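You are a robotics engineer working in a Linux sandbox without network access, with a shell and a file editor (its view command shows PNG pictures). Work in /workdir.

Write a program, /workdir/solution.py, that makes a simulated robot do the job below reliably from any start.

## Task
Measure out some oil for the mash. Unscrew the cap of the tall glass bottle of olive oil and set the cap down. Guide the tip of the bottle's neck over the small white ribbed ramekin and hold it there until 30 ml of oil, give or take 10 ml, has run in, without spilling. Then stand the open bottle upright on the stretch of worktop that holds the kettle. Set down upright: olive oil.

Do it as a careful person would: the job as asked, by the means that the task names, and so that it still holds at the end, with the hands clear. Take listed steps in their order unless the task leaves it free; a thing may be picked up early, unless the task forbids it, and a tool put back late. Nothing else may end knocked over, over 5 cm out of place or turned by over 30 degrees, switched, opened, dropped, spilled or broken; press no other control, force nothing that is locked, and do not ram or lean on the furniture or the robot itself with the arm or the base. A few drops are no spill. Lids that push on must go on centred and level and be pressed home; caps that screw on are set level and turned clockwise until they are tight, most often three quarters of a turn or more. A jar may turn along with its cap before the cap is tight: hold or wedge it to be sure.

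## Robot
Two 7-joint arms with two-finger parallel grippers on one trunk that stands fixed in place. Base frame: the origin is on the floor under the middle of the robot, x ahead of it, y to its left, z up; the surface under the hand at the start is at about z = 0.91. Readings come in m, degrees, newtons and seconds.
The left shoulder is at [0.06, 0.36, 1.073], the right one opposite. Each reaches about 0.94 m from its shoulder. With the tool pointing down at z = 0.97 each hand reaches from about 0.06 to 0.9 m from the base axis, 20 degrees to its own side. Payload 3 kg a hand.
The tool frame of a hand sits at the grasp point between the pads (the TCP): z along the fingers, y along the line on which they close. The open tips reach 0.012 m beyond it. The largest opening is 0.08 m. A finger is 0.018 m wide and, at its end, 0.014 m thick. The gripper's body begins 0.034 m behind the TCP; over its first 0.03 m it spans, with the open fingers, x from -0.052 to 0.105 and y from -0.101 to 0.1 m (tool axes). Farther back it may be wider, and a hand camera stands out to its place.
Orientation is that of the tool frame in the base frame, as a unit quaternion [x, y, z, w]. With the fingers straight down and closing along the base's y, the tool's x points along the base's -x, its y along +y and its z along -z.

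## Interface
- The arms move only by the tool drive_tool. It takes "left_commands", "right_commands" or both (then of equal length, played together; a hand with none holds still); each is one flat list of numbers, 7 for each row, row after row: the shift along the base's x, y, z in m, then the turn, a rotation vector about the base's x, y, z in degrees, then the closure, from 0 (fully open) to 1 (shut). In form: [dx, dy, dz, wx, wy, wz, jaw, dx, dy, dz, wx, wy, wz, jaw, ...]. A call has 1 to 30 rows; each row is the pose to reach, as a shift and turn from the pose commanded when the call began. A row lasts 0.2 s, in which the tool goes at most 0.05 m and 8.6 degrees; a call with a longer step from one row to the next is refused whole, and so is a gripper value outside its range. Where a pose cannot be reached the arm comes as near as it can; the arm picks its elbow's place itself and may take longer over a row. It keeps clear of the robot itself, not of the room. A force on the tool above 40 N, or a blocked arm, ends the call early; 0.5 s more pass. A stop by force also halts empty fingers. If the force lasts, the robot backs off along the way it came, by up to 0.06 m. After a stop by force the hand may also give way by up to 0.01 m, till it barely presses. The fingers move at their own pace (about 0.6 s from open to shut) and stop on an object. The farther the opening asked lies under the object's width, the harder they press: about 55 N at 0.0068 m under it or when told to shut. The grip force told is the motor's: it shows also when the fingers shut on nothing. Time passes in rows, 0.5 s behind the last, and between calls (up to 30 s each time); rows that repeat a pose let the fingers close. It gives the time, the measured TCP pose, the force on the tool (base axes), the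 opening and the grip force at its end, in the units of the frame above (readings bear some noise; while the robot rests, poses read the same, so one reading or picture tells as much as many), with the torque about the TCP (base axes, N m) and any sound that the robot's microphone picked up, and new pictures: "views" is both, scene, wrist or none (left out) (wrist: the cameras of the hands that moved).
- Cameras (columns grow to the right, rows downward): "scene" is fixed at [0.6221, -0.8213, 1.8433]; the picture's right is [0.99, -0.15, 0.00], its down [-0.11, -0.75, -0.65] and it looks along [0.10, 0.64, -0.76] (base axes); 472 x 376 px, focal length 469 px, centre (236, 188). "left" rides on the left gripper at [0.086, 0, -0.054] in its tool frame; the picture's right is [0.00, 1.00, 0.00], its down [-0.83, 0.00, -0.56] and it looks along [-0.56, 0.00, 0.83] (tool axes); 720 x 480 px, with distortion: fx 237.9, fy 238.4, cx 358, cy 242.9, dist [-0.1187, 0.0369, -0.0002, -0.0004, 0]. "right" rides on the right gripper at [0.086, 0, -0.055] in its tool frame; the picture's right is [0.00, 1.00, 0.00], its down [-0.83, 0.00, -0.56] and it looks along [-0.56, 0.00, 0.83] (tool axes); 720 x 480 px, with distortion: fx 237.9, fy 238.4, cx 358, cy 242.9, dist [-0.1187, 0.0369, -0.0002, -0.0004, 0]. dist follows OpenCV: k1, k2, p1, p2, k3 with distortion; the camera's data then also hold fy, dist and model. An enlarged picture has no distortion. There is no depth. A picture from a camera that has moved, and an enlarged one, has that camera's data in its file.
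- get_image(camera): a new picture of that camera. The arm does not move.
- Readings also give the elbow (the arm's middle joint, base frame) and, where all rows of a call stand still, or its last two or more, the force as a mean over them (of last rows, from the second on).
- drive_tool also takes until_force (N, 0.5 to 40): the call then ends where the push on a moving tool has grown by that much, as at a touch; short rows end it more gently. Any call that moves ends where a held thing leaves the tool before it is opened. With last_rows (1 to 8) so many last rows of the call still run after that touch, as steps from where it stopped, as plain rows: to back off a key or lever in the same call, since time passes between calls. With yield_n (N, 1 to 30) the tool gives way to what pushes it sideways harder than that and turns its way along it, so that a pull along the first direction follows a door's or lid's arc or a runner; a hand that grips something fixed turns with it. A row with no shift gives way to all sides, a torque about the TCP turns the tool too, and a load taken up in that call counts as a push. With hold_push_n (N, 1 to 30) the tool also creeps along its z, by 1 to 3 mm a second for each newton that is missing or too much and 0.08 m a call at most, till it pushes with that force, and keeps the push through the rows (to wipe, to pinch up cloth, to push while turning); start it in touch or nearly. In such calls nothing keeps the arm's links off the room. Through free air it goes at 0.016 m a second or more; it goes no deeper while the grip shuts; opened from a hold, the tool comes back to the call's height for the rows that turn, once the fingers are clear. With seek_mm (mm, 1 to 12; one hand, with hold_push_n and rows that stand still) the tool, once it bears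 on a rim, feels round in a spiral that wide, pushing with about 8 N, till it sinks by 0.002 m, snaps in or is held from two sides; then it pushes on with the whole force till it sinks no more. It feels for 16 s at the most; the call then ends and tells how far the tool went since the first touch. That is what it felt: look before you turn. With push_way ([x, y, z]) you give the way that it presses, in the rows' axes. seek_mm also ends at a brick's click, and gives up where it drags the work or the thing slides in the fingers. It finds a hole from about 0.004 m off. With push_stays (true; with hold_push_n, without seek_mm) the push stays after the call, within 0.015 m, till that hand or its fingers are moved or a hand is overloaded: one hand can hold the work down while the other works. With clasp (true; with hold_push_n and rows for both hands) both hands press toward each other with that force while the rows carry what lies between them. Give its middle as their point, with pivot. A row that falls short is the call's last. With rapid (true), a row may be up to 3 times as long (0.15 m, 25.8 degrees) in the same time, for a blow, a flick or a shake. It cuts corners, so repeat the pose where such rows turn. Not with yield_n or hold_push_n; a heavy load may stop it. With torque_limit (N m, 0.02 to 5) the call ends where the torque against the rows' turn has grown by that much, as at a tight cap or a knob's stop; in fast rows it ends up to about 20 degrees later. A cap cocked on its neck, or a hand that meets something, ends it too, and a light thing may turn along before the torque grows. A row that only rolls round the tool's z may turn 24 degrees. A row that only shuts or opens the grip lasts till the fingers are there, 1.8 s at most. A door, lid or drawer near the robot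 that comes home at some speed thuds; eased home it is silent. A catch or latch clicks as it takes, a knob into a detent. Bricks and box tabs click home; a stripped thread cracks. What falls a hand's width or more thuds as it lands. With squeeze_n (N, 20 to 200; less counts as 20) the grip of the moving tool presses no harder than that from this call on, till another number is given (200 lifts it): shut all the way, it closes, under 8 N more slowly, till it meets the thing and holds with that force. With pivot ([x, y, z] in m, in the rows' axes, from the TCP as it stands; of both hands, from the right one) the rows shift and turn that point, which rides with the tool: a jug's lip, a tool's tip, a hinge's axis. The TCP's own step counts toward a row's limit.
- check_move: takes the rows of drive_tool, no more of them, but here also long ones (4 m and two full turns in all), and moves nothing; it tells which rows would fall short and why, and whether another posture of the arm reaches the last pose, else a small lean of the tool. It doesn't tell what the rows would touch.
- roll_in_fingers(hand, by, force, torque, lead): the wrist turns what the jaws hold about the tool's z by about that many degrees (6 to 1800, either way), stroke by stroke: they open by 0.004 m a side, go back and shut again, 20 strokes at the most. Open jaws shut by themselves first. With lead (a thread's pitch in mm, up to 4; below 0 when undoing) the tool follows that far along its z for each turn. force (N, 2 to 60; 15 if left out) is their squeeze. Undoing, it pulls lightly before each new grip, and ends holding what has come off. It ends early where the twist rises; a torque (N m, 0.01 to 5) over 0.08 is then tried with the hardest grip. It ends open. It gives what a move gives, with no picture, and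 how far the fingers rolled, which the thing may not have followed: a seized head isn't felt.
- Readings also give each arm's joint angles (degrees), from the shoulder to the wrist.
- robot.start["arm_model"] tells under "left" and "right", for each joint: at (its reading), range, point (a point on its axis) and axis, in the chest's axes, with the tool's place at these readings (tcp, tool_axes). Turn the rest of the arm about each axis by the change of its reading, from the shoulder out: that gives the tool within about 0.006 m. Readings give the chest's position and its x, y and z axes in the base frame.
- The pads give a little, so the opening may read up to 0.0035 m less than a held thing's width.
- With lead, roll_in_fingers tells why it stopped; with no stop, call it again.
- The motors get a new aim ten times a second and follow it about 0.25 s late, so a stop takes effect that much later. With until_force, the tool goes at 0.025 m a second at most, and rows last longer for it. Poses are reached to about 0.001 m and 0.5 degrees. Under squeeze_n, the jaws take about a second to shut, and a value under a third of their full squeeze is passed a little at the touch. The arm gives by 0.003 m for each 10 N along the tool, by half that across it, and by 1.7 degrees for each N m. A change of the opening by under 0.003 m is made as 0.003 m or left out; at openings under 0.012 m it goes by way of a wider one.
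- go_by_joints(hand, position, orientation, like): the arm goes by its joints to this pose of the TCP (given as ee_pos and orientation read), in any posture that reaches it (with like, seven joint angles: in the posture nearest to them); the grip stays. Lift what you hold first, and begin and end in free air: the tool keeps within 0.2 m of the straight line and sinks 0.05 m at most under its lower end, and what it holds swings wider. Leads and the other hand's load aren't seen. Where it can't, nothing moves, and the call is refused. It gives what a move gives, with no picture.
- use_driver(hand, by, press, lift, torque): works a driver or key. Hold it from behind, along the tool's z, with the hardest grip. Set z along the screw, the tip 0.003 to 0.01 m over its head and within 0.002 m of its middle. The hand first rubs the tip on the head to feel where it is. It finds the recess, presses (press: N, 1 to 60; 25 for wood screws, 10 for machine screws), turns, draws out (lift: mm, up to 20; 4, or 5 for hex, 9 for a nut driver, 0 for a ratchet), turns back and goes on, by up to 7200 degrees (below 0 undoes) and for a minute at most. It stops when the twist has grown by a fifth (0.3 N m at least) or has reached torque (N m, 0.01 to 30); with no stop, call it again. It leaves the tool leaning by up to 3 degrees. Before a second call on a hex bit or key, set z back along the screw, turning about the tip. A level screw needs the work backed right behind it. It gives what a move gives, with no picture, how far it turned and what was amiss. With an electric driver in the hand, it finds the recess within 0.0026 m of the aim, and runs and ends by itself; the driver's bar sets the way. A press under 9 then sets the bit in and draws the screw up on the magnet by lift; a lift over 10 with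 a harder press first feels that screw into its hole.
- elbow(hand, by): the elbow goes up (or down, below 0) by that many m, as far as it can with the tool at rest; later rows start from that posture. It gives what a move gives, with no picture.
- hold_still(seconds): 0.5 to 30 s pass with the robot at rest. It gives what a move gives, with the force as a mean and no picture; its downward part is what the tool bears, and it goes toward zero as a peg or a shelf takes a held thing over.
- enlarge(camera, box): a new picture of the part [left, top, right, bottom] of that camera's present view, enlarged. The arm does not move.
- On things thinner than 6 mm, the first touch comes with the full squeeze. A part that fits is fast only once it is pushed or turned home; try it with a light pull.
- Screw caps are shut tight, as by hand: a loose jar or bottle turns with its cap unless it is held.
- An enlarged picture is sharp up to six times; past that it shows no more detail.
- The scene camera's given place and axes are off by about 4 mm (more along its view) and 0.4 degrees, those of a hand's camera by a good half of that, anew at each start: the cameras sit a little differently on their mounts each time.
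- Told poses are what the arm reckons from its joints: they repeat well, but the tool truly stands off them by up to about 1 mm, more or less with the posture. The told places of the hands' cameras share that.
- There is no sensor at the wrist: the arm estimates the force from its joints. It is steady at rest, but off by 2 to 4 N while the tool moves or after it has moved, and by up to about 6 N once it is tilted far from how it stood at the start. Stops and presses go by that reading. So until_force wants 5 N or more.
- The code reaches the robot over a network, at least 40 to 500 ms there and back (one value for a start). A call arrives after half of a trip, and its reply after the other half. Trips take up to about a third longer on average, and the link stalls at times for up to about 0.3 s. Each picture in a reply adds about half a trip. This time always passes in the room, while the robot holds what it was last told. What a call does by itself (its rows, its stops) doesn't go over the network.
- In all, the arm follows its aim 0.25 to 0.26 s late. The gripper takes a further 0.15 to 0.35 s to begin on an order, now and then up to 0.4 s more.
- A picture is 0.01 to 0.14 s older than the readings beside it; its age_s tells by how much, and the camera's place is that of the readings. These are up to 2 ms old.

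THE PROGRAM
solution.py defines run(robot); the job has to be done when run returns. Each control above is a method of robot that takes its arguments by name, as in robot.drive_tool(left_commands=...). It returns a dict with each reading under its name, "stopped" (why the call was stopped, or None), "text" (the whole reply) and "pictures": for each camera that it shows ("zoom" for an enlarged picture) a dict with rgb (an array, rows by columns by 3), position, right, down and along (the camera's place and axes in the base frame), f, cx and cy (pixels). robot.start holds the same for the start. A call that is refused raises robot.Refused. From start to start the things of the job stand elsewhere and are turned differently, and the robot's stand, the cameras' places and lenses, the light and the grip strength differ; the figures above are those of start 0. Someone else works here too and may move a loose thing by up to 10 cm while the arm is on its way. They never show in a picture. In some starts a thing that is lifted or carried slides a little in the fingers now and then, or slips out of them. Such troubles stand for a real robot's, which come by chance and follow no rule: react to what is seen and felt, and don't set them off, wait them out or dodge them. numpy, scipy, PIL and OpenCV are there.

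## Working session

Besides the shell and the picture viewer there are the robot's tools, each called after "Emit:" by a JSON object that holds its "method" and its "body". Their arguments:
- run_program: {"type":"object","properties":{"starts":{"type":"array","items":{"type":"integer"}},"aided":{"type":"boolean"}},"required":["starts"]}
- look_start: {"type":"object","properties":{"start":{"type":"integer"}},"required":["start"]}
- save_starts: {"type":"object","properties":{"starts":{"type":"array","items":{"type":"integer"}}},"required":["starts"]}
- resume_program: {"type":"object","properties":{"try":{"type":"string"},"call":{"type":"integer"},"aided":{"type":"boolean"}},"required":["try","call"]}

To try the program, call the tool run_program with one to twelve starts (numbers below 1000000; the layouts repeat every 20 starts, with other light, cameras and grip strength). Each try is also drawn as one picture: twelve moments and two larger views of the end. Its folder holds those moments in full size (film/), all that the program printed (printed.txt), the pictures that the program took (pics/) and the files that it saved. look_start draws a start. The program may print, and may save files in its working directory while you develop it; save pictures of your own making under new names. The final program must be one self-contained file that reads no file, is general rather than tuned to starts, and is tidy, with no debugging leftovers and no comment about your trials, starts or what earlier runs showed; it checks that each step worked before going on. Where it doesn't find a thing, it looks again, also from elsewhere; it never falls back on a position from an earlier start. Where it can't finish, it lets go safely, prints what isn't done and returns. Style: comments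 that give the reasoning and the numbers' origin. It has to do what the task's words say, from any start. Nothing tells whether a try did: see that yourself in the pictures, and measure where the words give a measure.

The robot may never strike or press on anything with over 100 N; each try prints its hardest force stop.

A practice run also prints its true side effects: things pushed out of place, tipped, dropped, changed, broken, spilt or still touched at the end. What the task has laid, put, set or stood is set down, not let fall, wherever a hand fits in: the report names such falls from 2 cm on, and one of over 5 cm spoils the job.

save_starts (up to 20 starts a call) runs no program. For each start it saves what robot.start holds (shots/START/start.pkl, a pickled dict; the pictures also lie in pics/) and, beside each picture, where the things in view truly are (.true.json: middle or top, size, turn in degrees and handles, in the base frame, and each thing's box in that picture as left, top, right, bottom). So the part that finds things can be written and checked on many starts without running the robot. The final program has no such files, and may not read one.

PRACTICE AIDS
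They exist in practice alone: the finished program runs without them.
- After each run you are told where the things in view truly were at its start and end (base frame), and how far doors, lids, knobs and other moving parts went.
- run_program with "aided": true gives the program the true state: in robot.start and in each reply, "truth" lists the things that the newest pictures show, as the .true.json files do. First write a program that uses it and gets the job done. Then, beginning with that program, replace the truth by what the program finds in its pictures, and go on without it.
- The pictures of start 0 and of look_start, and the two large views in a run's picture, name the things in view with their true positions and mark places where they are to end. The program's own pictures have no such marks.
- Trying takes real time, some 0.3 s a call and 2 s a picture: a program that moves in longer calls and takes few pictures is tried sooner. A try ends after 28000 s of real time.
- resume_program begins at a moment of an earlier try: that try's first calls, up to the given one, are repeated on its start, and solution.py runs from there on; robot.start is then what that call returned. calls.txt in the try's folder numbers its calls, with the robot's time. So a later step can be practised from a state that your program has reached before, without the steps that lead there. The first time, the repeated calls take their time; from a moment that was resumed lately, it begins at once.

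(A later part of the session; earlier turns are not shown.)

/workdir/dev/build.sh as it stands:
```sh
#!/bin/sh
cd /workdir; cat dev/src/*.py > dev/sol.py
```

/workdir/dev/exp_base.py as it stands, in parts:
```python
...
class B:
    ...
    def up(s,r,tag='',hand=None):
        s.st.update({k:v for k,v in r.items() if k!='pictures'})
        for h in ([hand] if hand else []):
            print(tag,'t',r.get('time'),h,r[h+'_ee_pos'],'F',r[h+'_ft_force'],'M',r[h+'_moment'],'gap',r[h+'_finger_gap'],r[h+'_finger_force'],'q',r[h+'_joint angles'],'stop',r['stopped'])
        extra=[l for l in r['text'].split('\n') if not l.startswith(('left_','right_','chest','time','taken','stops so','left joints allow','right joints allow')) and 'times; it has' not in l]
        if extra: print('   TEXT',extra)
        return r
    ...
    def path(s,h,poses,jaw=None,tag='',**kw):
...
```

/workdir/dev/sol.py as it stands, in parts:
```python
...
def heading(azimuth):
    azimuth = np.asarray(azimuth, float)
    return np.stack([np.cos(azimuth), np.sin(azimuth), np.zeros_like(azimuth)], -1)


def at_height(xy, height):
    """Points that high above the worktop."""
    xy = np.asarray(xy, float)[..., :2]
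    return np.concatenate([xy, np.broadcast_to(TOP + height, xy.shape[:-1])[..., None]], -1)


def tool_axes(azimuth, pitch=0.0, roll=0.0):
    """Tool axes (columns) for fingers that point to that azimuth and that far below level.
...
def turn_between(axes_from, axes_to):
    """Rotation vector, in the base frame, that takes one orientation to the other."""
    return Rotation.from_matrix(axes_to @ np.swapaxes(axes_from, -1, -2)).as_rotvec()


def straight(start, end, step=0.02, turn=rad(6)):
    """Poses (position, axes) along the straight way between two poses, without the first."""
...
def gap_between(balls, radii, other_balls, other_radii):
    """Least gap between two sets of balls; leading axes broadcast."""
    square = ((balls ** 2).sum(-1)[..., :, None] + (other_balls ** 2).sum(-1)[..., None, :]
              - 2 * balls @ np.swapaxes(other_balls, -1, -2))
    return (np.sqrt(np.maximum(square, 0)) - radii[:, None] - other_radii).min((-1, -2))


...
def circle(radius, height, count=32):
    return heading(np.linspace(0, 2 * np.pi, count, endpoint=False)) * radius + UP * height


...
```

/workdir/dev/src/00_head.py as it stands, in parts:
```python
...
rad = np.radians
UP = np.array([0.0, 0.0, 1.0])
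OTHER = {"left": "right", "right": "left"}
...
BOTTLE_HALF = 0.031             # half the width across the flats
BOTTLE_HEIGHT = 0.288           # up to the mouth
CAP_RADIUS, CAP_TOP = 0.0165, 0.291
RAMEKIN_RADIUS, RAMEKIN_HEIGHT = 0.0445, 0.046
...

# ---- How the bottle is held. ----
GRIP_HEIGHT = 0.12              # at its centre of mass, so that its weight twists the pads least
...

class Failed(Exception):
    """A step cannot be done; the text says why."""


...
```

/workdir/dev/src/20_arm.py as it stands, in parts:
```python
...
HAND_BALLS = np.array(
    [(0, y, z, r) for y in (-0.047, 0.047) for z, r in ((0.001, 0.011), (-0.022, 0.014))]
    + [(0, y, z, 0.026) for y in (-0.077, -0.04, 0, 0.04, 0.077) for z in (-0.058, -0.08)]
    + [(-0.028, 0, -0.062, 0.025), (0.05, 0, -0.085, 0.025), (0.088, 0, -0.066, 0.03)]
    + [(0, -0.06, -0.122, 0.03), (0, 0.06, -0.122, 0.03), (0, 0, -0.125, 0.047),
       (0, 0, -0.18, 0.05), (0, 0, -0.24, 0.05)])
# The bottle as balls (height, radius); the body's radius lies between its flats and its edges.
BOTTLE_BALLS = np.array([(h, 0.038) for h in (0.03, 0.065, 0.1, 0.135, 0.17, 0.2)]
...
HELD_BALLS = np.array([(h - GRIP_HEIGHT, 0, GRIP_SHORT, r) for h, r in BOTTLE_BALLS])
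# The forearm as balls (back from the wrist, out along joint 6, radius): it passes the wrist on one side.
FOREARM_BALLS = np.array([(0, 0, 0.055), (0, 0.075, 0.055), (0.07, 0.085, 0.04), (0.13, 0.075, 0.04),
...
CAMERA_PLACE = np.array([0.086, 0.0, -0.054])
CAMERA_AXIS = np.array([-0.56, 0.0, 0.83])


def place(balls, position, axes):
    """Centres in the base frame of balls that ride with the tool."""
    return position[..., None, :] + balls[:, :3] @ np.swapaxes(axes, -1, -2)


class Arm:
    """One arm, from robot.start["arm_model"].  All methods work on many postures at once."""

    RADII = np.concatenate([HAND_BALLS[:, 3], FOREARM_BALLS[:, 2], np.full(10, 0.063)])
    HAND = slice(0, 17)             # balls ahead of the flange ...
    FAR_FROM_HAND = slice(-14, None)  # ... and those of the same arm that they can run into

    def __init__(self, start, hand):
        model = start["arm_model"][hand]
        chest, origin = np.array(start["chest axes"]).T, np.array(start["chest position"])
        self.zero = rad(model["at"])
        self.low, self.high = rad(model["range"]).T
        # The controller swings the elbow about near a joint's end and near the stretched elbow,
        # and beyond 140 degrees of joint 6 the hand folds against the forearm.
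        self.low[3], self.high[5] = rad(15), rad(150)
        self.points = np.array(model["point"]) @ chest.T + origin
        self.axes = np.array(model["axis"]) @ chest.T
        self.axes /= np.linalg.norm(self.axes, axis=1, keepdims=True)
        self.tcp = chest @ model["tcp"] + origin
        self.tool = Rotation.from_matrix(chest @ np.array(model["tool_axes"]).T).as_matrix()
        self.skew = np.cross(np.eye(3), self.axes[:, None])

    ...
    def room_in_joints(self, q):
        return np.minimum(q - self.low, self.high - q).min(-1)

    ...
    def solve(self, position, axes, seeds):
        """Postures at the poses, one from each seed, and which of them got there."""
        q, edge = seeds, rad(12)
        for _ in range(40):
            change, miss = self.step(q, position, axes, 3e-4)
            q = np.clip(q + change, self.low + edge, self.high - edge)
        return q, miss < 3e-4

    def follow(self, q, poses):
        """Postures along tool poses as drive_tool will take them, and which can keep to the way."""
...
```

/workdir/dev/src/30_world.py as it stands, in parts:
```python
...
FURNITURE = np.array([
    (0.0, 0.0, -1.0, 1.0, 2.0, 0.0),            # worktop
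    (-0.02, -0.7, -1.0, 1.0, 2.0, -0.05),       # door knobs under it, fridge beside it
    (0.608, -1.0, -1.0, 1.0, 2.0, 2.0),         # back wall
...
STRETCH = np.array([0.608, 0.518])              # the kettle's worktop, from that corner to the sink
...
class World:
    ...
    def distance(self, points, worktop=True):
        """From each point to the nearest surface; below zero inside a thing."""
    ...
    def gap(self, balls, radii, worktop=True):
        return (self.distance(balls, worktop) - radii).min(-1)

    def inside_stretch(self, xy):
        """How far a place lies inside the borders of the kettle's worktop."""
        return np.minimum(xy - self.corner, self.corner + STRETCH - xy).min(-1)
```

```bash
cd /workdir; python - <<'E'
p='dev/src/00_head.py'; s=open(p).read()
a=s.index('# ---- How the bottle is held'); b=s.index('class Failed')
s=s[:a]+'''# ---- How things are held and carried. ----
BACK_OFF = 0.07                 # from here the open finger tips are 35 mm clear of the glass
CARRY_LIFT = 0.035              # low, so that the bottle lands on its foot if it slips
POUR_HEIGHT = 0.122             # of the TCP; the rolled hand reaches 0.101 m below it
STREAM_THROW = 0.008            # the stream lands about this far beyond the middle of the mouth
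CAP_GRIP_HEIGHT = 0.286         # the cap's edge then stands 3 mm out of the finger tips
ENOUGH_ROOM = 0.014             # the least gap that a plan may leave; the balls are a little generous


'''+s[b:]
open(p,'w').write(s)
p='dev/src/20_arm.py'; s=open(p).read()
a=s.index("# The bottle as balls"); b=s.index("# The forearm as balls")
s=s[:a]+s[b:]
s=s.replace('''CAMERA_AXIS = np.array([-0.56, 0.0, 0.83])
''','''CAMERA_AXES = np.array([[0.0, 1.0, 0.0], [-0.83, 0.0, -0.56], [-0.56, 0.0, 0.83]])   # right, down, along
''')
s=s.replace('''    HAND = slice(0, 17)             # balls ahead of the flange ...
    FAR_FROM_HAND = slice(-14, None)  # ... and those of the same arm that they can run into
''','''    HAND = slice(0, 17)                 # balls ahead of the flange ...
    FAR_FROM_HAND = slice(-14, None)    # ... and those of the same arm that they can run into
    BEHIND_HAND = slice(len(HAND_BALLS), None)
''')
s=s.replace("and beyond 140 degrees of joint 6 the hand folds","and towards 150 degrees of joint 6 the hand folds")
s=s.replace('''        self.zero = rad(model["at"])
''','''        self.zero = rad(model["at"])
''')
open(p,'w').write(s)
p='dev/src/30_world.py'; s=open(p).read()
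s=s.replace("    (0.0, 0.0, -1.0, 1.0, 2.0, 0.0),            # worktop\n","    (0.0, 0.0, -1.0, 1.0, 2.0, -0.008),         # worktop: its height is sure, so it needs less margin\n")
open(p,'w').write(s)
E
cat > dev/src/50_plan.py <<'E'


# =================================================================================================
# Planning.  Many candidates are drawn, played through on the model, and the roomiest is taken.
# =================================================================================================

@dataclass(frozen=True)
class Hold:
    """A grip on the upright bottle with a level hand: how high, and how far short of its axis."""
    height: float
    short: float
    width: float

    def pose(self, xy, azimuth):
        return at_height(xy, self.height) - self.short * heading(azimuth), tool_axes(azimuth)

    def foot(self, position, axes):
        return position + axes @ [-self.height, 0, self.short]

    @property
    def balls(self):
        # The lowest ball reaches below the foot, which allows for a slide in the fingers.
        body = [(h, 0.038) for h in (0.005, 0.04, 0.075, 0.11, 0.14, 0.17, 0.2)]
        return np.array([(h - self.height, 0, self.short, r)
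                         for h, r in body + [(0.245, 0.018), (0.275, 0.018)]])


# By the flats at the centre of mass, where the weight twists the pads least; 11 mm stay before the palm.
BODY = Hold(0.12, 0.008, 2 * BOTTLE_HALF)
# By the round neck, which can be reached from any side and above the low things around the bottle.
NECK = Hold(0.253, 0.003, 0.027)
HELD_CAP = np.array([(0, 0, 0.002, 0.018)])
DOWNWARD = tool_axes(0.0, np.pi / 2, np.pi)
# Ways to carry: (lift, bend to the side).  The last one clears the ramekin's rim and is a last resort.
DETOURS = [(CARRY_LIFT, bend) for bend in (0, 0.07, -0.07, 0.14, -0.14)] + [(0.1, 0)]
SWEEP = rad([10, 20, 30, 40, 50, 60, 70, 80, 90, 97, 104])      # tilts that a pour passes through


def backed_off(pose, distance=BACK_OFF):
    position, axes = pose
    return position - distance * axes[..., 2], axes


def carry_corners(start, goal, height, bend):
    """Up to the TCP's carrying height, to the goal by way of a point to the side, and no further."""
    first, last = at_height(start[0], height), at_height(goal[0], height)
    side = np.cross(UP, last - first)
    side /= np.linalg.norm(side, axis=-1, keepdims=True) + 1e-9
    half_turned = Rotation.from_rotvec(turn_between(start[1], goal[1]) / 2).as_matrix() @ start[1]
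    return [(first, start[1]), ((first + last) / 2 + bend * side, half_turned), (last, goal[1])]


def through(start, corners, step=0.03, turn=rad(8)):
    return [pose for a, b in zip([start] + corners, corners) for pose in straight(a, b, step, turn)]


def pour_pose(ramekin, azimuth, roll, tip=(BOTTLE_HEIGHT - BODY.height, 0, BODY.short)):
    """The tool pose at a roll of the wrist; `tip` is the bottle's mouth in the tool frame.

    Up to 60 degrees, where no oil runs yet, the bottle turns on the spot.  From there on the mouth
    stays over the ramekin.  The hand sinks as the foot of the bottle swings up.
    """
    aimed = tool_axes(azimuth, 0, np.sign(roll) * np.maximum(np.abs(roll), rad(60)))
    spot = ramekin - (aimed @ np.add(tip, [STREAM_THROW, 0, 0]))[..., :2]
    sunk = np.clip(np.abs(roll) / rad(40) - 1, 0, 1)
    height = BODY.height + CARRY_LIFT + sunk * (POUR_HEIGHT - BODY.height - CARRY_LIFT)
    return at_height(spot, height), tool_axes(azimuth, 0, roll)


@dataclass
class Pour:
    """How the bottle gets from a grip to the ramekin, and the arm's postures on that way."""
    azimuth: float
    side: int
    detour: tuple
    trail: np.ndarray
    worth: float


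class Planner:
    def __init__(self, start):
        self.arms = {hand: Arm(start, hand) for hand in OTHER}
        self.random = np.random.default_rng(0)

    # ---- Judging postures ----

    def hull(self, hand, q, held=None):
        """Centres and radii of all balls of an arm and its load over one or many postures."""
        arm, q = self.arms[hand], np.atleast_2d(q)
        balls, radii = arm.balls(q), arm.RADII
        if held is not None:
            balls = np.concatenate([balls, place(held, *arm.pose(q))], 1)
            radii = np.concatenate([radii, held[:, 3]])
        balls, radii = balls.reshape(-1, 3), np.tile(radii, len(q))
        keep = np.unique(np.round(np.column_stack([balls / 0.02, radii * 1000])), axis=0, return_index=True)[1]
        return balls[keep], radii[keep]

    def room(self, hand, q, world, held=None, other=None):
        """The least gap in a posture: to the kitchen, to the arm itself, to the other arm's hull and
        to the joints' ends, where 14 degrees count as 20 mm."""
        arm = self.arms[hand]
        balls, radii = arm.balls(q), arm.RADII
        gaps = [world.gap(balls, radii), (arm.room_in_joints(q) - rad(6)) * 0.02 / rad(8),
                gap_between(balls[..., arm.HAND, :], radii[arm.HAND],
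                            balls[..., arm.FAR_FROM_HAND, :], radii[arm.FAR_FROM_HAND])]
        if held is not None:
            load = place(held, *arm.pose(q))
            gaps += [world.gap(load, held[:, 3], worktop=False),
                     gap_between(load, held[:, 3], balls[..., arm.BEHIND_HAND, :], radii[arm.BEHIND_HAND])]
            balls, radii = np.concatenate([balls, load], -2), np.concatenate([radii, held[:, 3]])
        if other is not None:
            # The controller keeps its own distance between the arms and would bend the way to do so.
            gaps.append(gap_between(balls, radii, *other) - 0.012)
        return np.minimum.reduce(gaps)

    def play(self, hand, q, poses, world, held=None, other=None):
        """Postures along straight tool motion and the least room on it (below zero if it fails)."""
        trail, good = self.arms[hand].follow(q, poses)
        return trail, np.where(good, self.room(hand, trail, world, held, other).min(0), -1)

    def postures(self, hand, pose, near):
        """One posture for each pose, from seeds scattered around `near`, and which are true ones."""
        arm, count = self.arms[hand], len(pose[0])
        scatter = self.random.uniform(0.2, 1.6, (count, 1)) * self.random.normal(size=(count, 7))
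        return arm.solve(*pose, np.clip(near + scatter, arm.low, arm.high))

    @staticmethod
    def worth(room, effort=0.0):
        """Room counts up to 30 mm; beyond that the smaller motion (in radians) decides."""
        return np.where(room >= ENOUGH_ROOM, np.minimum(room, 0.03) - 0.002 * effort, -np.inf)

    @staticmethod
    def best_few(q, worth, count):
        """Indices of the best postures, leaving out those that are almost the same."""
        chosen = []
        for i in np.argsort(-worth):
            if np.isfinite(worth[i]) and len(chosen) < count and all(
                    np.abs(q[i] - q[j]).max() > rad(20) for j in chosen):
                chosen.append(i)
        return np.array(chosen, int)

    # ---- Gripping and carrying the bottle ----

    def grips(self, hand, hold, xy, azimuth, world, near):
        """Postures that grip a bottle at these places from these sides, and the room on the way in."""
        pose = hold.pose(xy, azimuth)
        q, reached = self.postures(hand, pose, near)
        way_out = [pose] + straight(pose, backed_off(pose))
        room = np.minimum(self.room(hand, q, world, hold.balls), self.play(hand, q, way_out, world)[1])
        return q, np.where(reached, room, -1)

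    def carries(self, hand, q, hold, goal, then, world):
        """The best of the DETOURS for each posture and goal, with the poses `then` played behind it.

        Gives the worth, the detour's index and the last posture.
        """
        start = self.arms[hand].pose(q)
        best, choice, last = np.full(len(q), -np.inf), np.zeros(len(q), int), q.copy()
        for index, (lift, bend) in enumerate(DETOURS):
            corners = carry_corners(start, goal, hold.height + lift, bend)
            trail, room = self.play(hand, q, through(start, corners + then), world, hold.balls)
            length = sum(np.linalg.norm(b[0] - a[0], axis=-1) for a, b in zip(corners, corners[1:]))
            length = length + 0.1 * np.linalg.norm(turn_between(start[1], goal[1]), axis=-1)
            worth = self.worth(room, 10 * length + 100 * (lift - CARRY_LIFT))
            better = worth > best
            best[better], choice[better], last[better] = worth[better], index, trail[-1, better]
        return best, choice, last

    def pours(self, hand, q, world):
        """The best Pour, or None, from each of some postures that grip the bottle's body."""
        azimuth, side = (a.ravel() for a in np.meshgrid(rad(np.arange(0, 360, 12)), (-1, 1)))
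        sweep = [pour_pose(world.ramekin, azimuth, side * tilt) for tilt in (1e-6, *SWEEP)]
        hand_room = np.min([np.minimum(world.gap(place(HAND_BALLS, *pose), HAND_BALLS[:, 3]),
                                       world.gap(place(BODY.balls, *pose), BODY.balls[:, 3], worktop=False))
                            for pose in sweep], 0)
        facing = self.arms[hand].pose(q)[1][:, :, 2] @ heading(azimuth).T
        grip, option = np.nonzero((hand_room >= ENOUGH_ROOM) & (facing > np.cos(rad(110))))
        plans = [None] * len(q)
        if not len(grip):
            return plans
        stand, *tilted = [(position[option], axes[option]) for position, axes in sweep]
        worth, detour, _ = self.carries(hand, q[grip], BODY, stand, [stand] + tilted, world)
        # Better to tilt the bottle where it has the worktop under it and can be stood afterwards.
        worth -= 0.1 * np.clip(0.06 - world.inside_stretch(stand[0][:, :2]), 0, 0.08)
        for i in np.unique(grip[np.isfinite(worth)]):
            k = np.where(grip == i, worth, -np.inf).argmax()
            start, (lift, bend) = self.arms[hand].pose(q[i]), DETOURS[detour[k]]
            turning = [(position[k], axes[k]) for position, axes in [stand] + tilted]
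            way = through(start, carry_corners(start, turning[0], BODY.height + lift, bend) + turning)
            plans[i] = Pour(azimuth[option[k]], side[option[k]], (lift, bend),
                            self.arms[hand].follow(q[i], way)[0], worth[k])
        return plans

    def set_down(self, hand, q, hold, xy, azimuth, world):
        """Of these places and sides, the one where the held bottle is best stood and let go.

        Gives (worth, place, azimuth, detour) for each posture in q.
        """
        goal = hold.pose(xy, azimuth)
        worth, detour, last = self.carries(hand, q, hold, goal, [goal], world)
        way_out = self.play(hand, last, straight(goal, backed_off(goal)), world)[1]
        return np.where(way_out >= ENOUGH_ROOM, worth, -np.inf), detour

    def free_places(self, world, count, radius):
        """Random places well inside the kettle's worktop with that much free around them."""
        xy = world.corner + self.random.uniform(0.06, STRETCH - [0.25, 0.06], (40 * count, 2))
        return xy[world.distance(at_height(xy, 0.01), worktop=False) > radius][:count]

    # ---- The helping hand ----

    def unscrewing(self, hand, xy, world, other, near):
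        """A posture with the fingers down around the cap and room for the wrist's strokes, or None.

        roll_in_fingers strokes through half a turn, so joint 7 gets the middle of its range.
        """
        arm, count = self.arms[hand], 40
        pose = np.tile(at_height(xy, CAP_GRIP_HEIGHT), (count, 1)), np.tile(DOWNWARD, (count, 1, 1))
        q, reached = self.postures(hand, pose, near)
        q[:, 6] = (arm.low[6] + arm.high[6]) / 2
        low = arm.pose(q)
        raised, good = arm.follow(q, straight(low, backed_off(low, 0.045)))
        strokes = np.array([q, raised[-1]])[:, None] + np.outer(rad(np.arange(-105, 106, 35)), np.eye(7)[6])[:, None]
        room = self.room(hand, strokes, world, None, other).min((0, 1))
        worth = self.worth(np.where(reached & good, room, -1), np.abs(q - near)[:, :6].sum(1))
        return q[worth.argmax()] if np.isfinite(worth.max()) else None

    def cap_place(self, hand, world, other, sweep, near):
        """A posture above a free place for the cap, out of the way that the pour sweeps, or None."""
        arm = self.arms[hand]
        xy = self.free_places(world, 400, 0.06)
        xy = xy[gap_between(at_height(xy, 0.01)[:, None], np.array([CAP_RADIUS]), *sweep) > 0.03]
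        if not len(xy):
            return None
        pose = at_height(xy, 0.07), tool_axes(self.random.uniform(-1.6, 1.6, len(xy)), np.pi / 2, np.pi)
        q, reached = self.postures(hand, pose, near)
        # Down to where the finger tips are as near to the worktop as the model lets them come.
        room = self.play(hand, q, [pose] + straight(pose, (at_height(xy, 0.035), pose[1])), world, None, other)[1]
        worth = self.worth(np.where(reached, room, -1), np.abs(q - near).sum(1))
        return q[worth.argmax()] if np.isfinite(worth.max()) else None

    def viewpoint(self, hand, points, world, other, screen, near, distances, elevations, sides=(-np.pi, np.pi)):
        """A posture from which the hand's camera sees the points, or None.

        The camera looks at their middle from within the ranges of distance, elevation and azimuth,
        with nothing of the kitchen or of the hull `screen` in between.
        """
        count, middle = 6000, points.mean(0)
        azimuth, elevation = (self.random.uniform(*limits, count) for limits in (sides, elevations))
        sight = tool_axes(azimuth, elevation)[..., 2]
        camera = middle - sight * self.random.uniform(*distances, (count, 1))
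        axes = tool_axes(self.random.normal(0, 1.2, count), self.random.uniform(0.3, 1.9, count),
                         np.pi * self.random.integers(2, size=count) + self.random.normal(0, 0.4, count))
        local = (points - camera[:, None]) @ axes @ CAMERA_AXES.T
        flat = local[..., :2] / np.maximum(local[..., 2:], 1e-6)
        # The upper middle of the picture: the fingers and the palm fill its lower third.
        framed = ((np.abs(flat[..., 0]) < 0.8) & (flat[..., 1] > -0.8) & (flat[..., 1] < 0.22)).all(1)
        camera, axes = camera[framed], axes[framed]
        lines = (points + np.linspace(0.2, 1, 12)[:, None, None, None] * (camera[:, None] - points))
        lines = np.moveaxis(lines, 0, 1).reshape(len(camera), -1, 3)
        none = np.zeros(lines.shape[1])
        clear = (world.gap(lines, none) > 0) & (gap_between(lines, none, *screen) > 0)
        camera, axes = camera[clear][:400], axes[clear][:400]
        if not len(camera):
            return None
        q, reached = self.postures(hand, (camera - axes @ CAMERA_PLACE, axes), near)
        room = self.room(hand, q, world, None, other) - 0.01      # this hand stays for long: more room
        worth = self.worth(np.where(reached, room, -1), np.abs(q - near).sum(1))
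        return q[worth.argmax()] if np.isfinite(worth.max()) else None

    def watching(self, holder, pour, world, near):
        """A posture for the other hand that sees the bottle's neck and into the ramekin, or None."""
        arm = self.arms[holder]
        tilted = pour.trail[np.abs(arm.pose(pour.trail)[1][:, 2, 0]) < np.cos(rad(72))]
        position, axes = arm.pose(tilted[[0, -1]])
        neck = position + axes @ [BOTTLE_HEIGHT - BODY.height, 0, BODY.short]
        points = np.concatenate([at_height(world.ramekin, 0) + circle(RAMEKIN_RADIUS, RAMEKIN_HEIGHT + 0.01, 6), neck])
        # From ahead of the mouth or from its side, so that the neck does not cover the oil.
        facing = np.arctan2(-axes[0, 1, 0], -axes[0, 0, 0])
        return self.viewpoint(OTHER[holder], points, world, self.hull(holder, pour.trail, BODY.balls),
                              self.hull(holder, tilted, BODY.balls[:-2]), near, (0.22, 0.36),
                              rad([42, 56]), facing + rad([-115, 115]))

    # ---- Free moves ----

    def route(self, hand, start, goal, world, held, other):
        """Postures that lead from start to goal on straight lines in joint space, or None.

        Two trees of random postures grow from the ends until a clear line joins them.
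        """
        arm = self.arms[hand]
        ends = np.array([start, goal])
        end_room = self.room(hand, ends, world, held, other)

        def clear(a, b, margin):
            count = 2 + int(np.abs(b - a).max() / rad(3.5))
            good = np.ones(len(a), bool)
            for share in np.array_split(self.random.permutation(np.linspace(0, 1, count)), 1 + count // 8):
                q = a[good] + share[:, None, None] * (b - a)[good]
                # Near its ends the way cannot be roomier than they are.
                apart = np.linalg.norm(q[..., None, :] - ends, axis=-1)
                needed = np.minimum(margin, (end_room - 0.003 + 0.025 * apart).min(-1))
                room = self.room(hand, q, world, held, other)
                good[good] = (room >= np.minimum(needed, (arm.room_in_joints(q) - rad(7)) * 0.02 / rad(8))).all(0)
                good &= np.minimum(arm.room_in_joints(a), arm.room_in_joints(b)) > -rad(9)
                if not good.any():
                    break
            return good

        if clear(ends[:1], ends[1:], 0.04)[0]:
            return [goal]
        trees = [[[start]], [[goal]]]       # each node as the list of postures that leads to it
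        for margin in [0.04] * 3 + [0.03] * 3 + [0.02] * 6:
            for tree, far in zip(trees, ends[::-1]):
                parents = [tree[int(u ** 2 * len(tree))] for u in self.random.random(120)]
                a = np.array([way[-1] for way in parents])
                b = (a + self.random.uniform(0, 0.6, (120, 1)) * (far - a)
                     + self.random.uniform(0.1, 0.7, (120, 1)) * self.random.normal(size=a.shape))
                b = np.clip(b, arm.low + rad(20), arm.high - rad(20))
                tree += [way + [q] for way, q, good in zip(parents, b, clear(a, b, margin)) if good]
            ways = [trees[0][i] + trees[1][j][::-1] for i, j in set(zip(
                *(self.random.integers(len(tree), size=1500) for tree in trees)))]
            ways.sort(key=lambda way: np.linalg.norm(np.diff(way, axis=0), axis=1).sum() + 0.3 * len(way))
            for way in ways[:150]:
                lines = np.array(way)
                if clear(lines[:-1], lines[1:], margin).all():
                    return way[1:]
        return None
E
dev/build.sh; python -c "import sys; sys.path.insert(0,'dev'); import sol"
```

```text
(no output)
```

```bash
cd /workdir; ls; ls dev dev/src; cat dev/build.sh; cat dev/src/00_head.py dev/src/10_geom.py dev/src/20_arm.py
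```

```text
dev
pics
runs
shots
solution.py
start0
dev:
a.png
b.png
build.sh
common.py
e1.py
e2.py
e3.py
e4.py
e5.py
exp_base.py
kin.py
lay.py
m_left0.png
m_left1.png
m_left2.png
m_left3.png
m_right0.png
m_right1.png
m_right2.png
m_right3.png
m_scene0.png
m_scene1.png
mont.py
sol.py
src
study.py
tv.py

dev/src:
00_head.py
10_geom.py
20_arm.py
30_world.py
40_vision.py
50_plan.py
#!/bin/sh
cd /workdir; cat dev/src/*.py > dev/sol.py
"""Measure 30 ml of olive oil into the ramekin and stand the open bottle on the kettle's worktop.

One hand holds the square bottle by its flats.  The other unscrews the cap, sets it down and then
serves as the eye: it watches the oil's edge climb the ramekin's wall while the first hand rolls
its wrist.  Every move is first played through on a model of both arms and the kitchen.

Lengths are in metres in the base frame, angles in radians unless a name or comment says degrees.
"""
from dataclasses import dataclass, replace

import cv2
import numpy as np
from scipy.optimize import least_squares
from scipy.spatial.transform import Rotation

rad = np.radians
UP = np.array([0.0, 0.0, 1.0])
OTHER = {"left": "right", "right": "left"}

# ---- Sizes of the things, as measured.  Heights are above the worktop. ----
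TOP = 0.91                      # the worktop's height
BOTTLE_HALF = 0.031             # half the width across the flats
BOTTLE_HEIGHT = 0.288           # up to the mouth
CAP_RADIUS, CAP_TOP = 0.0165, 0.291
RAMEKIN_RADIUS, RAMEKIN_HEIGHT = 0.0445, 0.046
TUMBLER_RADIUS, TUMBLER_HEIGHT = 0.039, 0.092

# ---- How things are held and carried. ----
BACK_OFF = 0.07                 # from here the open finger tips are 35 mm clear of the glass
CARRY_LIFT = 0.035              # low, so that the bottle lands on its foot if it slips
POUR_HEIGHT = 0.122             # of the TCP; the rolled hand reaches 0.101 m below it
STREAM_THROW = 0.008            # the stream lands about this far beyond the middle of the mouth
CAP_GRIP_HEIGHT = 0.286         # the cap's edge then stands 3 mm out of the finger tips
ENOUGH_ROOM = 0.014             # the least gap that a plan may leave; the balls are a little generous


class Failed(Exception):
    """A step cannot be done; the text says why."""


class Changed(Exception):
    """The scene is no longer what the plan assumed, so the step has to be planned anew."""


# =================================================================================================
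# Geometry
# =================================================================================================

def wrap(angle, period=2 * np.pi):
    return (angle + period / 2) % period - period / 2


def heading(azimuth):
    azimuth = np.asarray(azimuth, float)
    return np.stack([np.cos(azimuth), np.sin(azimuth), np.zeros_like(azimuth)], -1)


def at_height(xy, height):
    """Points that high above the worktop."""
    xy = np.asarray(xy, float)[..., :2]
    return np.concatenate([xy, np.broadcast_to(TOP + height, xy.shape[:-1])[..., None]], -1)


def tool_axes(azimuth, pitch=0.0, roll=0.0):
    """Tool axes (columns) for fingers that point to that azimuth and that far below level.

    Without roll the camera is on top.  The tool's x is then the axis of a held upright bottle, so
    the roll of a level hand is the bottle's tilt.
    """
    azimuth, pitch, roll = np.broadcast_arrays(azimuth, pitch, roll)
    cos, sin = np.cos(pitch)[..., None], np.sin(pitch)[..., None]
    z = heading(azimuth) * cos - UP * sin
    top = heading(azimuth) * sin + UP * cos
    x = top * np.cos(roll)[..., None] + np.cross(z, top) * np.sin(roll)[..., None]
    return np.stack([x, np.cross(z, x), z], -1)


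def turn_between(axes_from, axes_to):
    """Rotation vector, in the base frame, that takes one orientation to the other."""
    return Rotation.from_matrix(axes_to @ np.swapaxes(axes_from, -1, -2)).as_rotvec()


def straight(start, end, step=0.02, turn=rad(6)):
    """Poses (position, axes) along the straight way between two poses, without the first."""
    (p0, r0), (p1, r1) = start, end
    vector = turn_between(r0, r1)
    count = int(np.ceil(max(1, np.linalg.norm(p1 - p0, axis=-1).max() / step,
                            np.linalg.norm(vector, axis=-1).max() / turn)))
    return [(p0 + (p1 - p0) * k / count, Rotation.from_rotvec(vector * k / count).as_matrix() @ r0)
            for k in range(1, count + 1)]


def gap_between(balls, radii, other_balls, other_radii):
    """Least gap between two sets of balls; leading axes broadcast."""
    square = ((balls ** 2).sum(-1)[..., :, None] + (other_balls ** 2).sum(-1)[..., None, :]
              - 2 * balls @ np.swapaxes(other_balls, -1, -2))
    return (np.sqrt(np.maximum(square, 0)) - radii[:, None] - other_radii).min((-1, -2))


# =================================================================================================
# The arms: kinematics and a hull of balls
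# =================================================================================================

# Balls (x, y, z, radius) in the tool frame: open fingers, palm, camera on its bracket, flange.
HAND_BALLS = np.array(
    [(0, y, z, r) for y in (-0.047, 0.047) for z, r in ((0.001, 0.011), (-0.022, 0.014))]
    + [(0, y, z, 0.026) for y in (-0.077, -0.04, 0, 0.04, 0.077) for z in (-0.058, -0.08)]
    + [(-0.028, 0, -0.062, 0.025), (0.05, 0, -0.085, 0.025), (0.088, 0, -0.066, 0.03)]
    + [(0, -0.06, -0.122, 0.03), (0, 0.06, -0.122, 0.03), (0, 0, -0.125, 0.047),
       (0, 0, -0.18, 0.05), (0, 0, -0.24, 0.05)])
# The forearm as balls (back from the wrist, out along joint 6, radius): it passes the wrist on one side.
FOREARM_BALLS = np.array([(0, 0, 0.055), (0, 0.075, 0.055), (0.07, 0.085, 0.04), (0.13, 0.075, 0.04),
                          (0.19, 0.035, 0.055), (0.24, 0, 0.06), (0.3, 0, 0.06)])
CAMERA_PLACE = np.array([0.086, 0.0, -0.054])
CAMERA_AXES = np.array([[0.0, 1.0, 0.0], [-0.83, 0.0, -0.56], [-0.56, 0.0, 0.83]])   # right, down, along


def place(balls, position, axes):
    """Centres in the base frame of balls that ride with the tool."""
    return position[..., None, :] + balls[:, :3] @ np.swapaxes(axes, -1, -2)


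class Arm:
    """One arm, from robot.start["arm_model"].  All methods work on many postures at once."""

    RADII = np.concatenate([HAND_BALLS[:, 3], FOREARM_BALLS[:, 2], np.full(10, 0.063)])
    HAND = slice(0, 17)                 # balls ahead of the flange ...
    FAR_FROM_HAND = slice(-14, None)    # ... and those of the same arm that they can run into
    BEHIND_HAND = slice(len(HAND_BALLS), None)

    def __init__(self, start, hand):
        model = start["arm_model"][hand]
        chest, origin = np.array(start["chest axes"]).T, np.array(start["chest position"])
        self.zero = rad(model["at"])
        self.low, self.high = rad(model["range"]).T
        # The controller swings the elbow about near a joint's end and near the stretched elbow,
        # and towards 150 degrees of joint 6 the hand folds against the forearm.
        self.low[3], self.high[5] = rad(15), rad(150)
        self.points = np.array(model["point"]) @ chest.T + origin
        self.axes = np.array(model["axis"]) @ chest.T
        self.axes /= np.linalg.norm(self.axes, axis=1, keepdims=True)
        self.tcp = chest @ model["tcp"] + origin
        self.tool = Rotation.from_matrix(chest @ np.array(model["tool_axes"]).T).as_matrix()
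        self.skew = np.cross(np.eye(3), self.axes[:, None])

    def chain(self, q):
        """TCP, tool axes, and a point on and the direction of each joint's axis."""
        angle = (q - self.zero)[..., None, None]
        turns = np.eye(3) + np.sin(angle) * self.skew + (1 - np.cos(angle)) * (self.skew @ self.skew)
        turn, shift = np.broadcast_to(np.eye(3), q.shape[:-1] + (3, 3)), 0.0
        points, axes = [], []
        for j in range(7):
            points.append(turn @ self.points[j] + shift)
            axes.append(turn @ self.axes[j])
            turn = turn @ turns[..., j, :, :]
            shift = points[-1] - turn @ self.points[j]
        return turn @ self.tcp + shift, turn @ self.tool, np.stack(points, -2), np.stack(axes, -2)

    def pose(self, q):
        return self.chain(q)[:2]

    def balls(self, q):
        tcp, tool, points, axes = self.chain(q)
        shoulder, upper, elbow, wrist = (points[..., [j], :] for j in (1, 2, 3, 4))
        forearm = axes[..., [4], :]
        forearm = forearm * np.sign(((wrist - elbow) * forearm).sum(-1, keepdims=True))
        sides = np.array([[-1.0], [1.0]])
        return np.concatenate([
            place(HAND_BALLS, tcp, tool),
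            wrist - FOREARM_BALLS[:, [0]] * forearm + FOREARM_BALLS[:, [1]] * axes[..., [5], :],
            elbow + 0.05 * sides * axes[..., [3], :],
            shoulder + (upper - shoulder) * np.array([[0.85], [0.6], [0.35]]),
            shoulder + 0.07 * sides * axes[..., [1], :],
            shoulder - UP * np.array([[0.1], [0.18], [0.26]])], -2)

    def room_in_joints(self, q):
        return np.minimum(q - self.low, self.high - q).min(-1)

    def step(self, q, position, axes, damping):
        """The least joint motion towards a pose, which is how the controller moves, and the miss."""
        tcp, tool, points, joint_axes = self.chain(q)
        lever = 0.3   # metres that one radian counts for
        miss = np.concatenate([position - tcp, lever * turn_between(tool, axes)], -1)
        columns = np.concatenate([np.cross(joint_axes, tcp[..., None, :] - points), lever * joint_axes], -1)
        normal = np.swapaxes(columns, -1, -2) @ columns + damping * np.eye(6)
        change = (columns @ np.linalg.solve(normal, miss[..., None]))[..., 0]
        change *= np.minimum(1, 0.4 / (np.abs(change).max(-1, keepdims=True) + 1e-9))
        return change, np.linalg.norm(miss, axis=-1)

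    def solve(self, position, axes, seeds):
        """Postures at the poses, one from each seed, and which of them got there."""
        q, edge = seeds, rad(12)
        for _ in range(40):
            change, miss = self.step(q, position, axes, 3e-4)
            q = np.clip(q + change, self.low + edge, self.high - edge)
        return q, miss < 3e-4

    def follow(self, q, poses):
        """Postures along tool poses as drive_tool will take them, and which can keep to the way."""
        trail, good = [], np.ones(q.shape[:-1], bool)
        for position, axes in poses:
            before = q
            for _ in range(2):
                change, miss = self.step(q, position, axes, 1e-5)
                q = q + change
            # A joint that runs three times as fast as the tool turns marks a singular posture.
            good &= (miss < 0.004) & (np.abs(q - before).max(-1) < rad(18))
            trail.append(q)
        return np.array(trail), good
```

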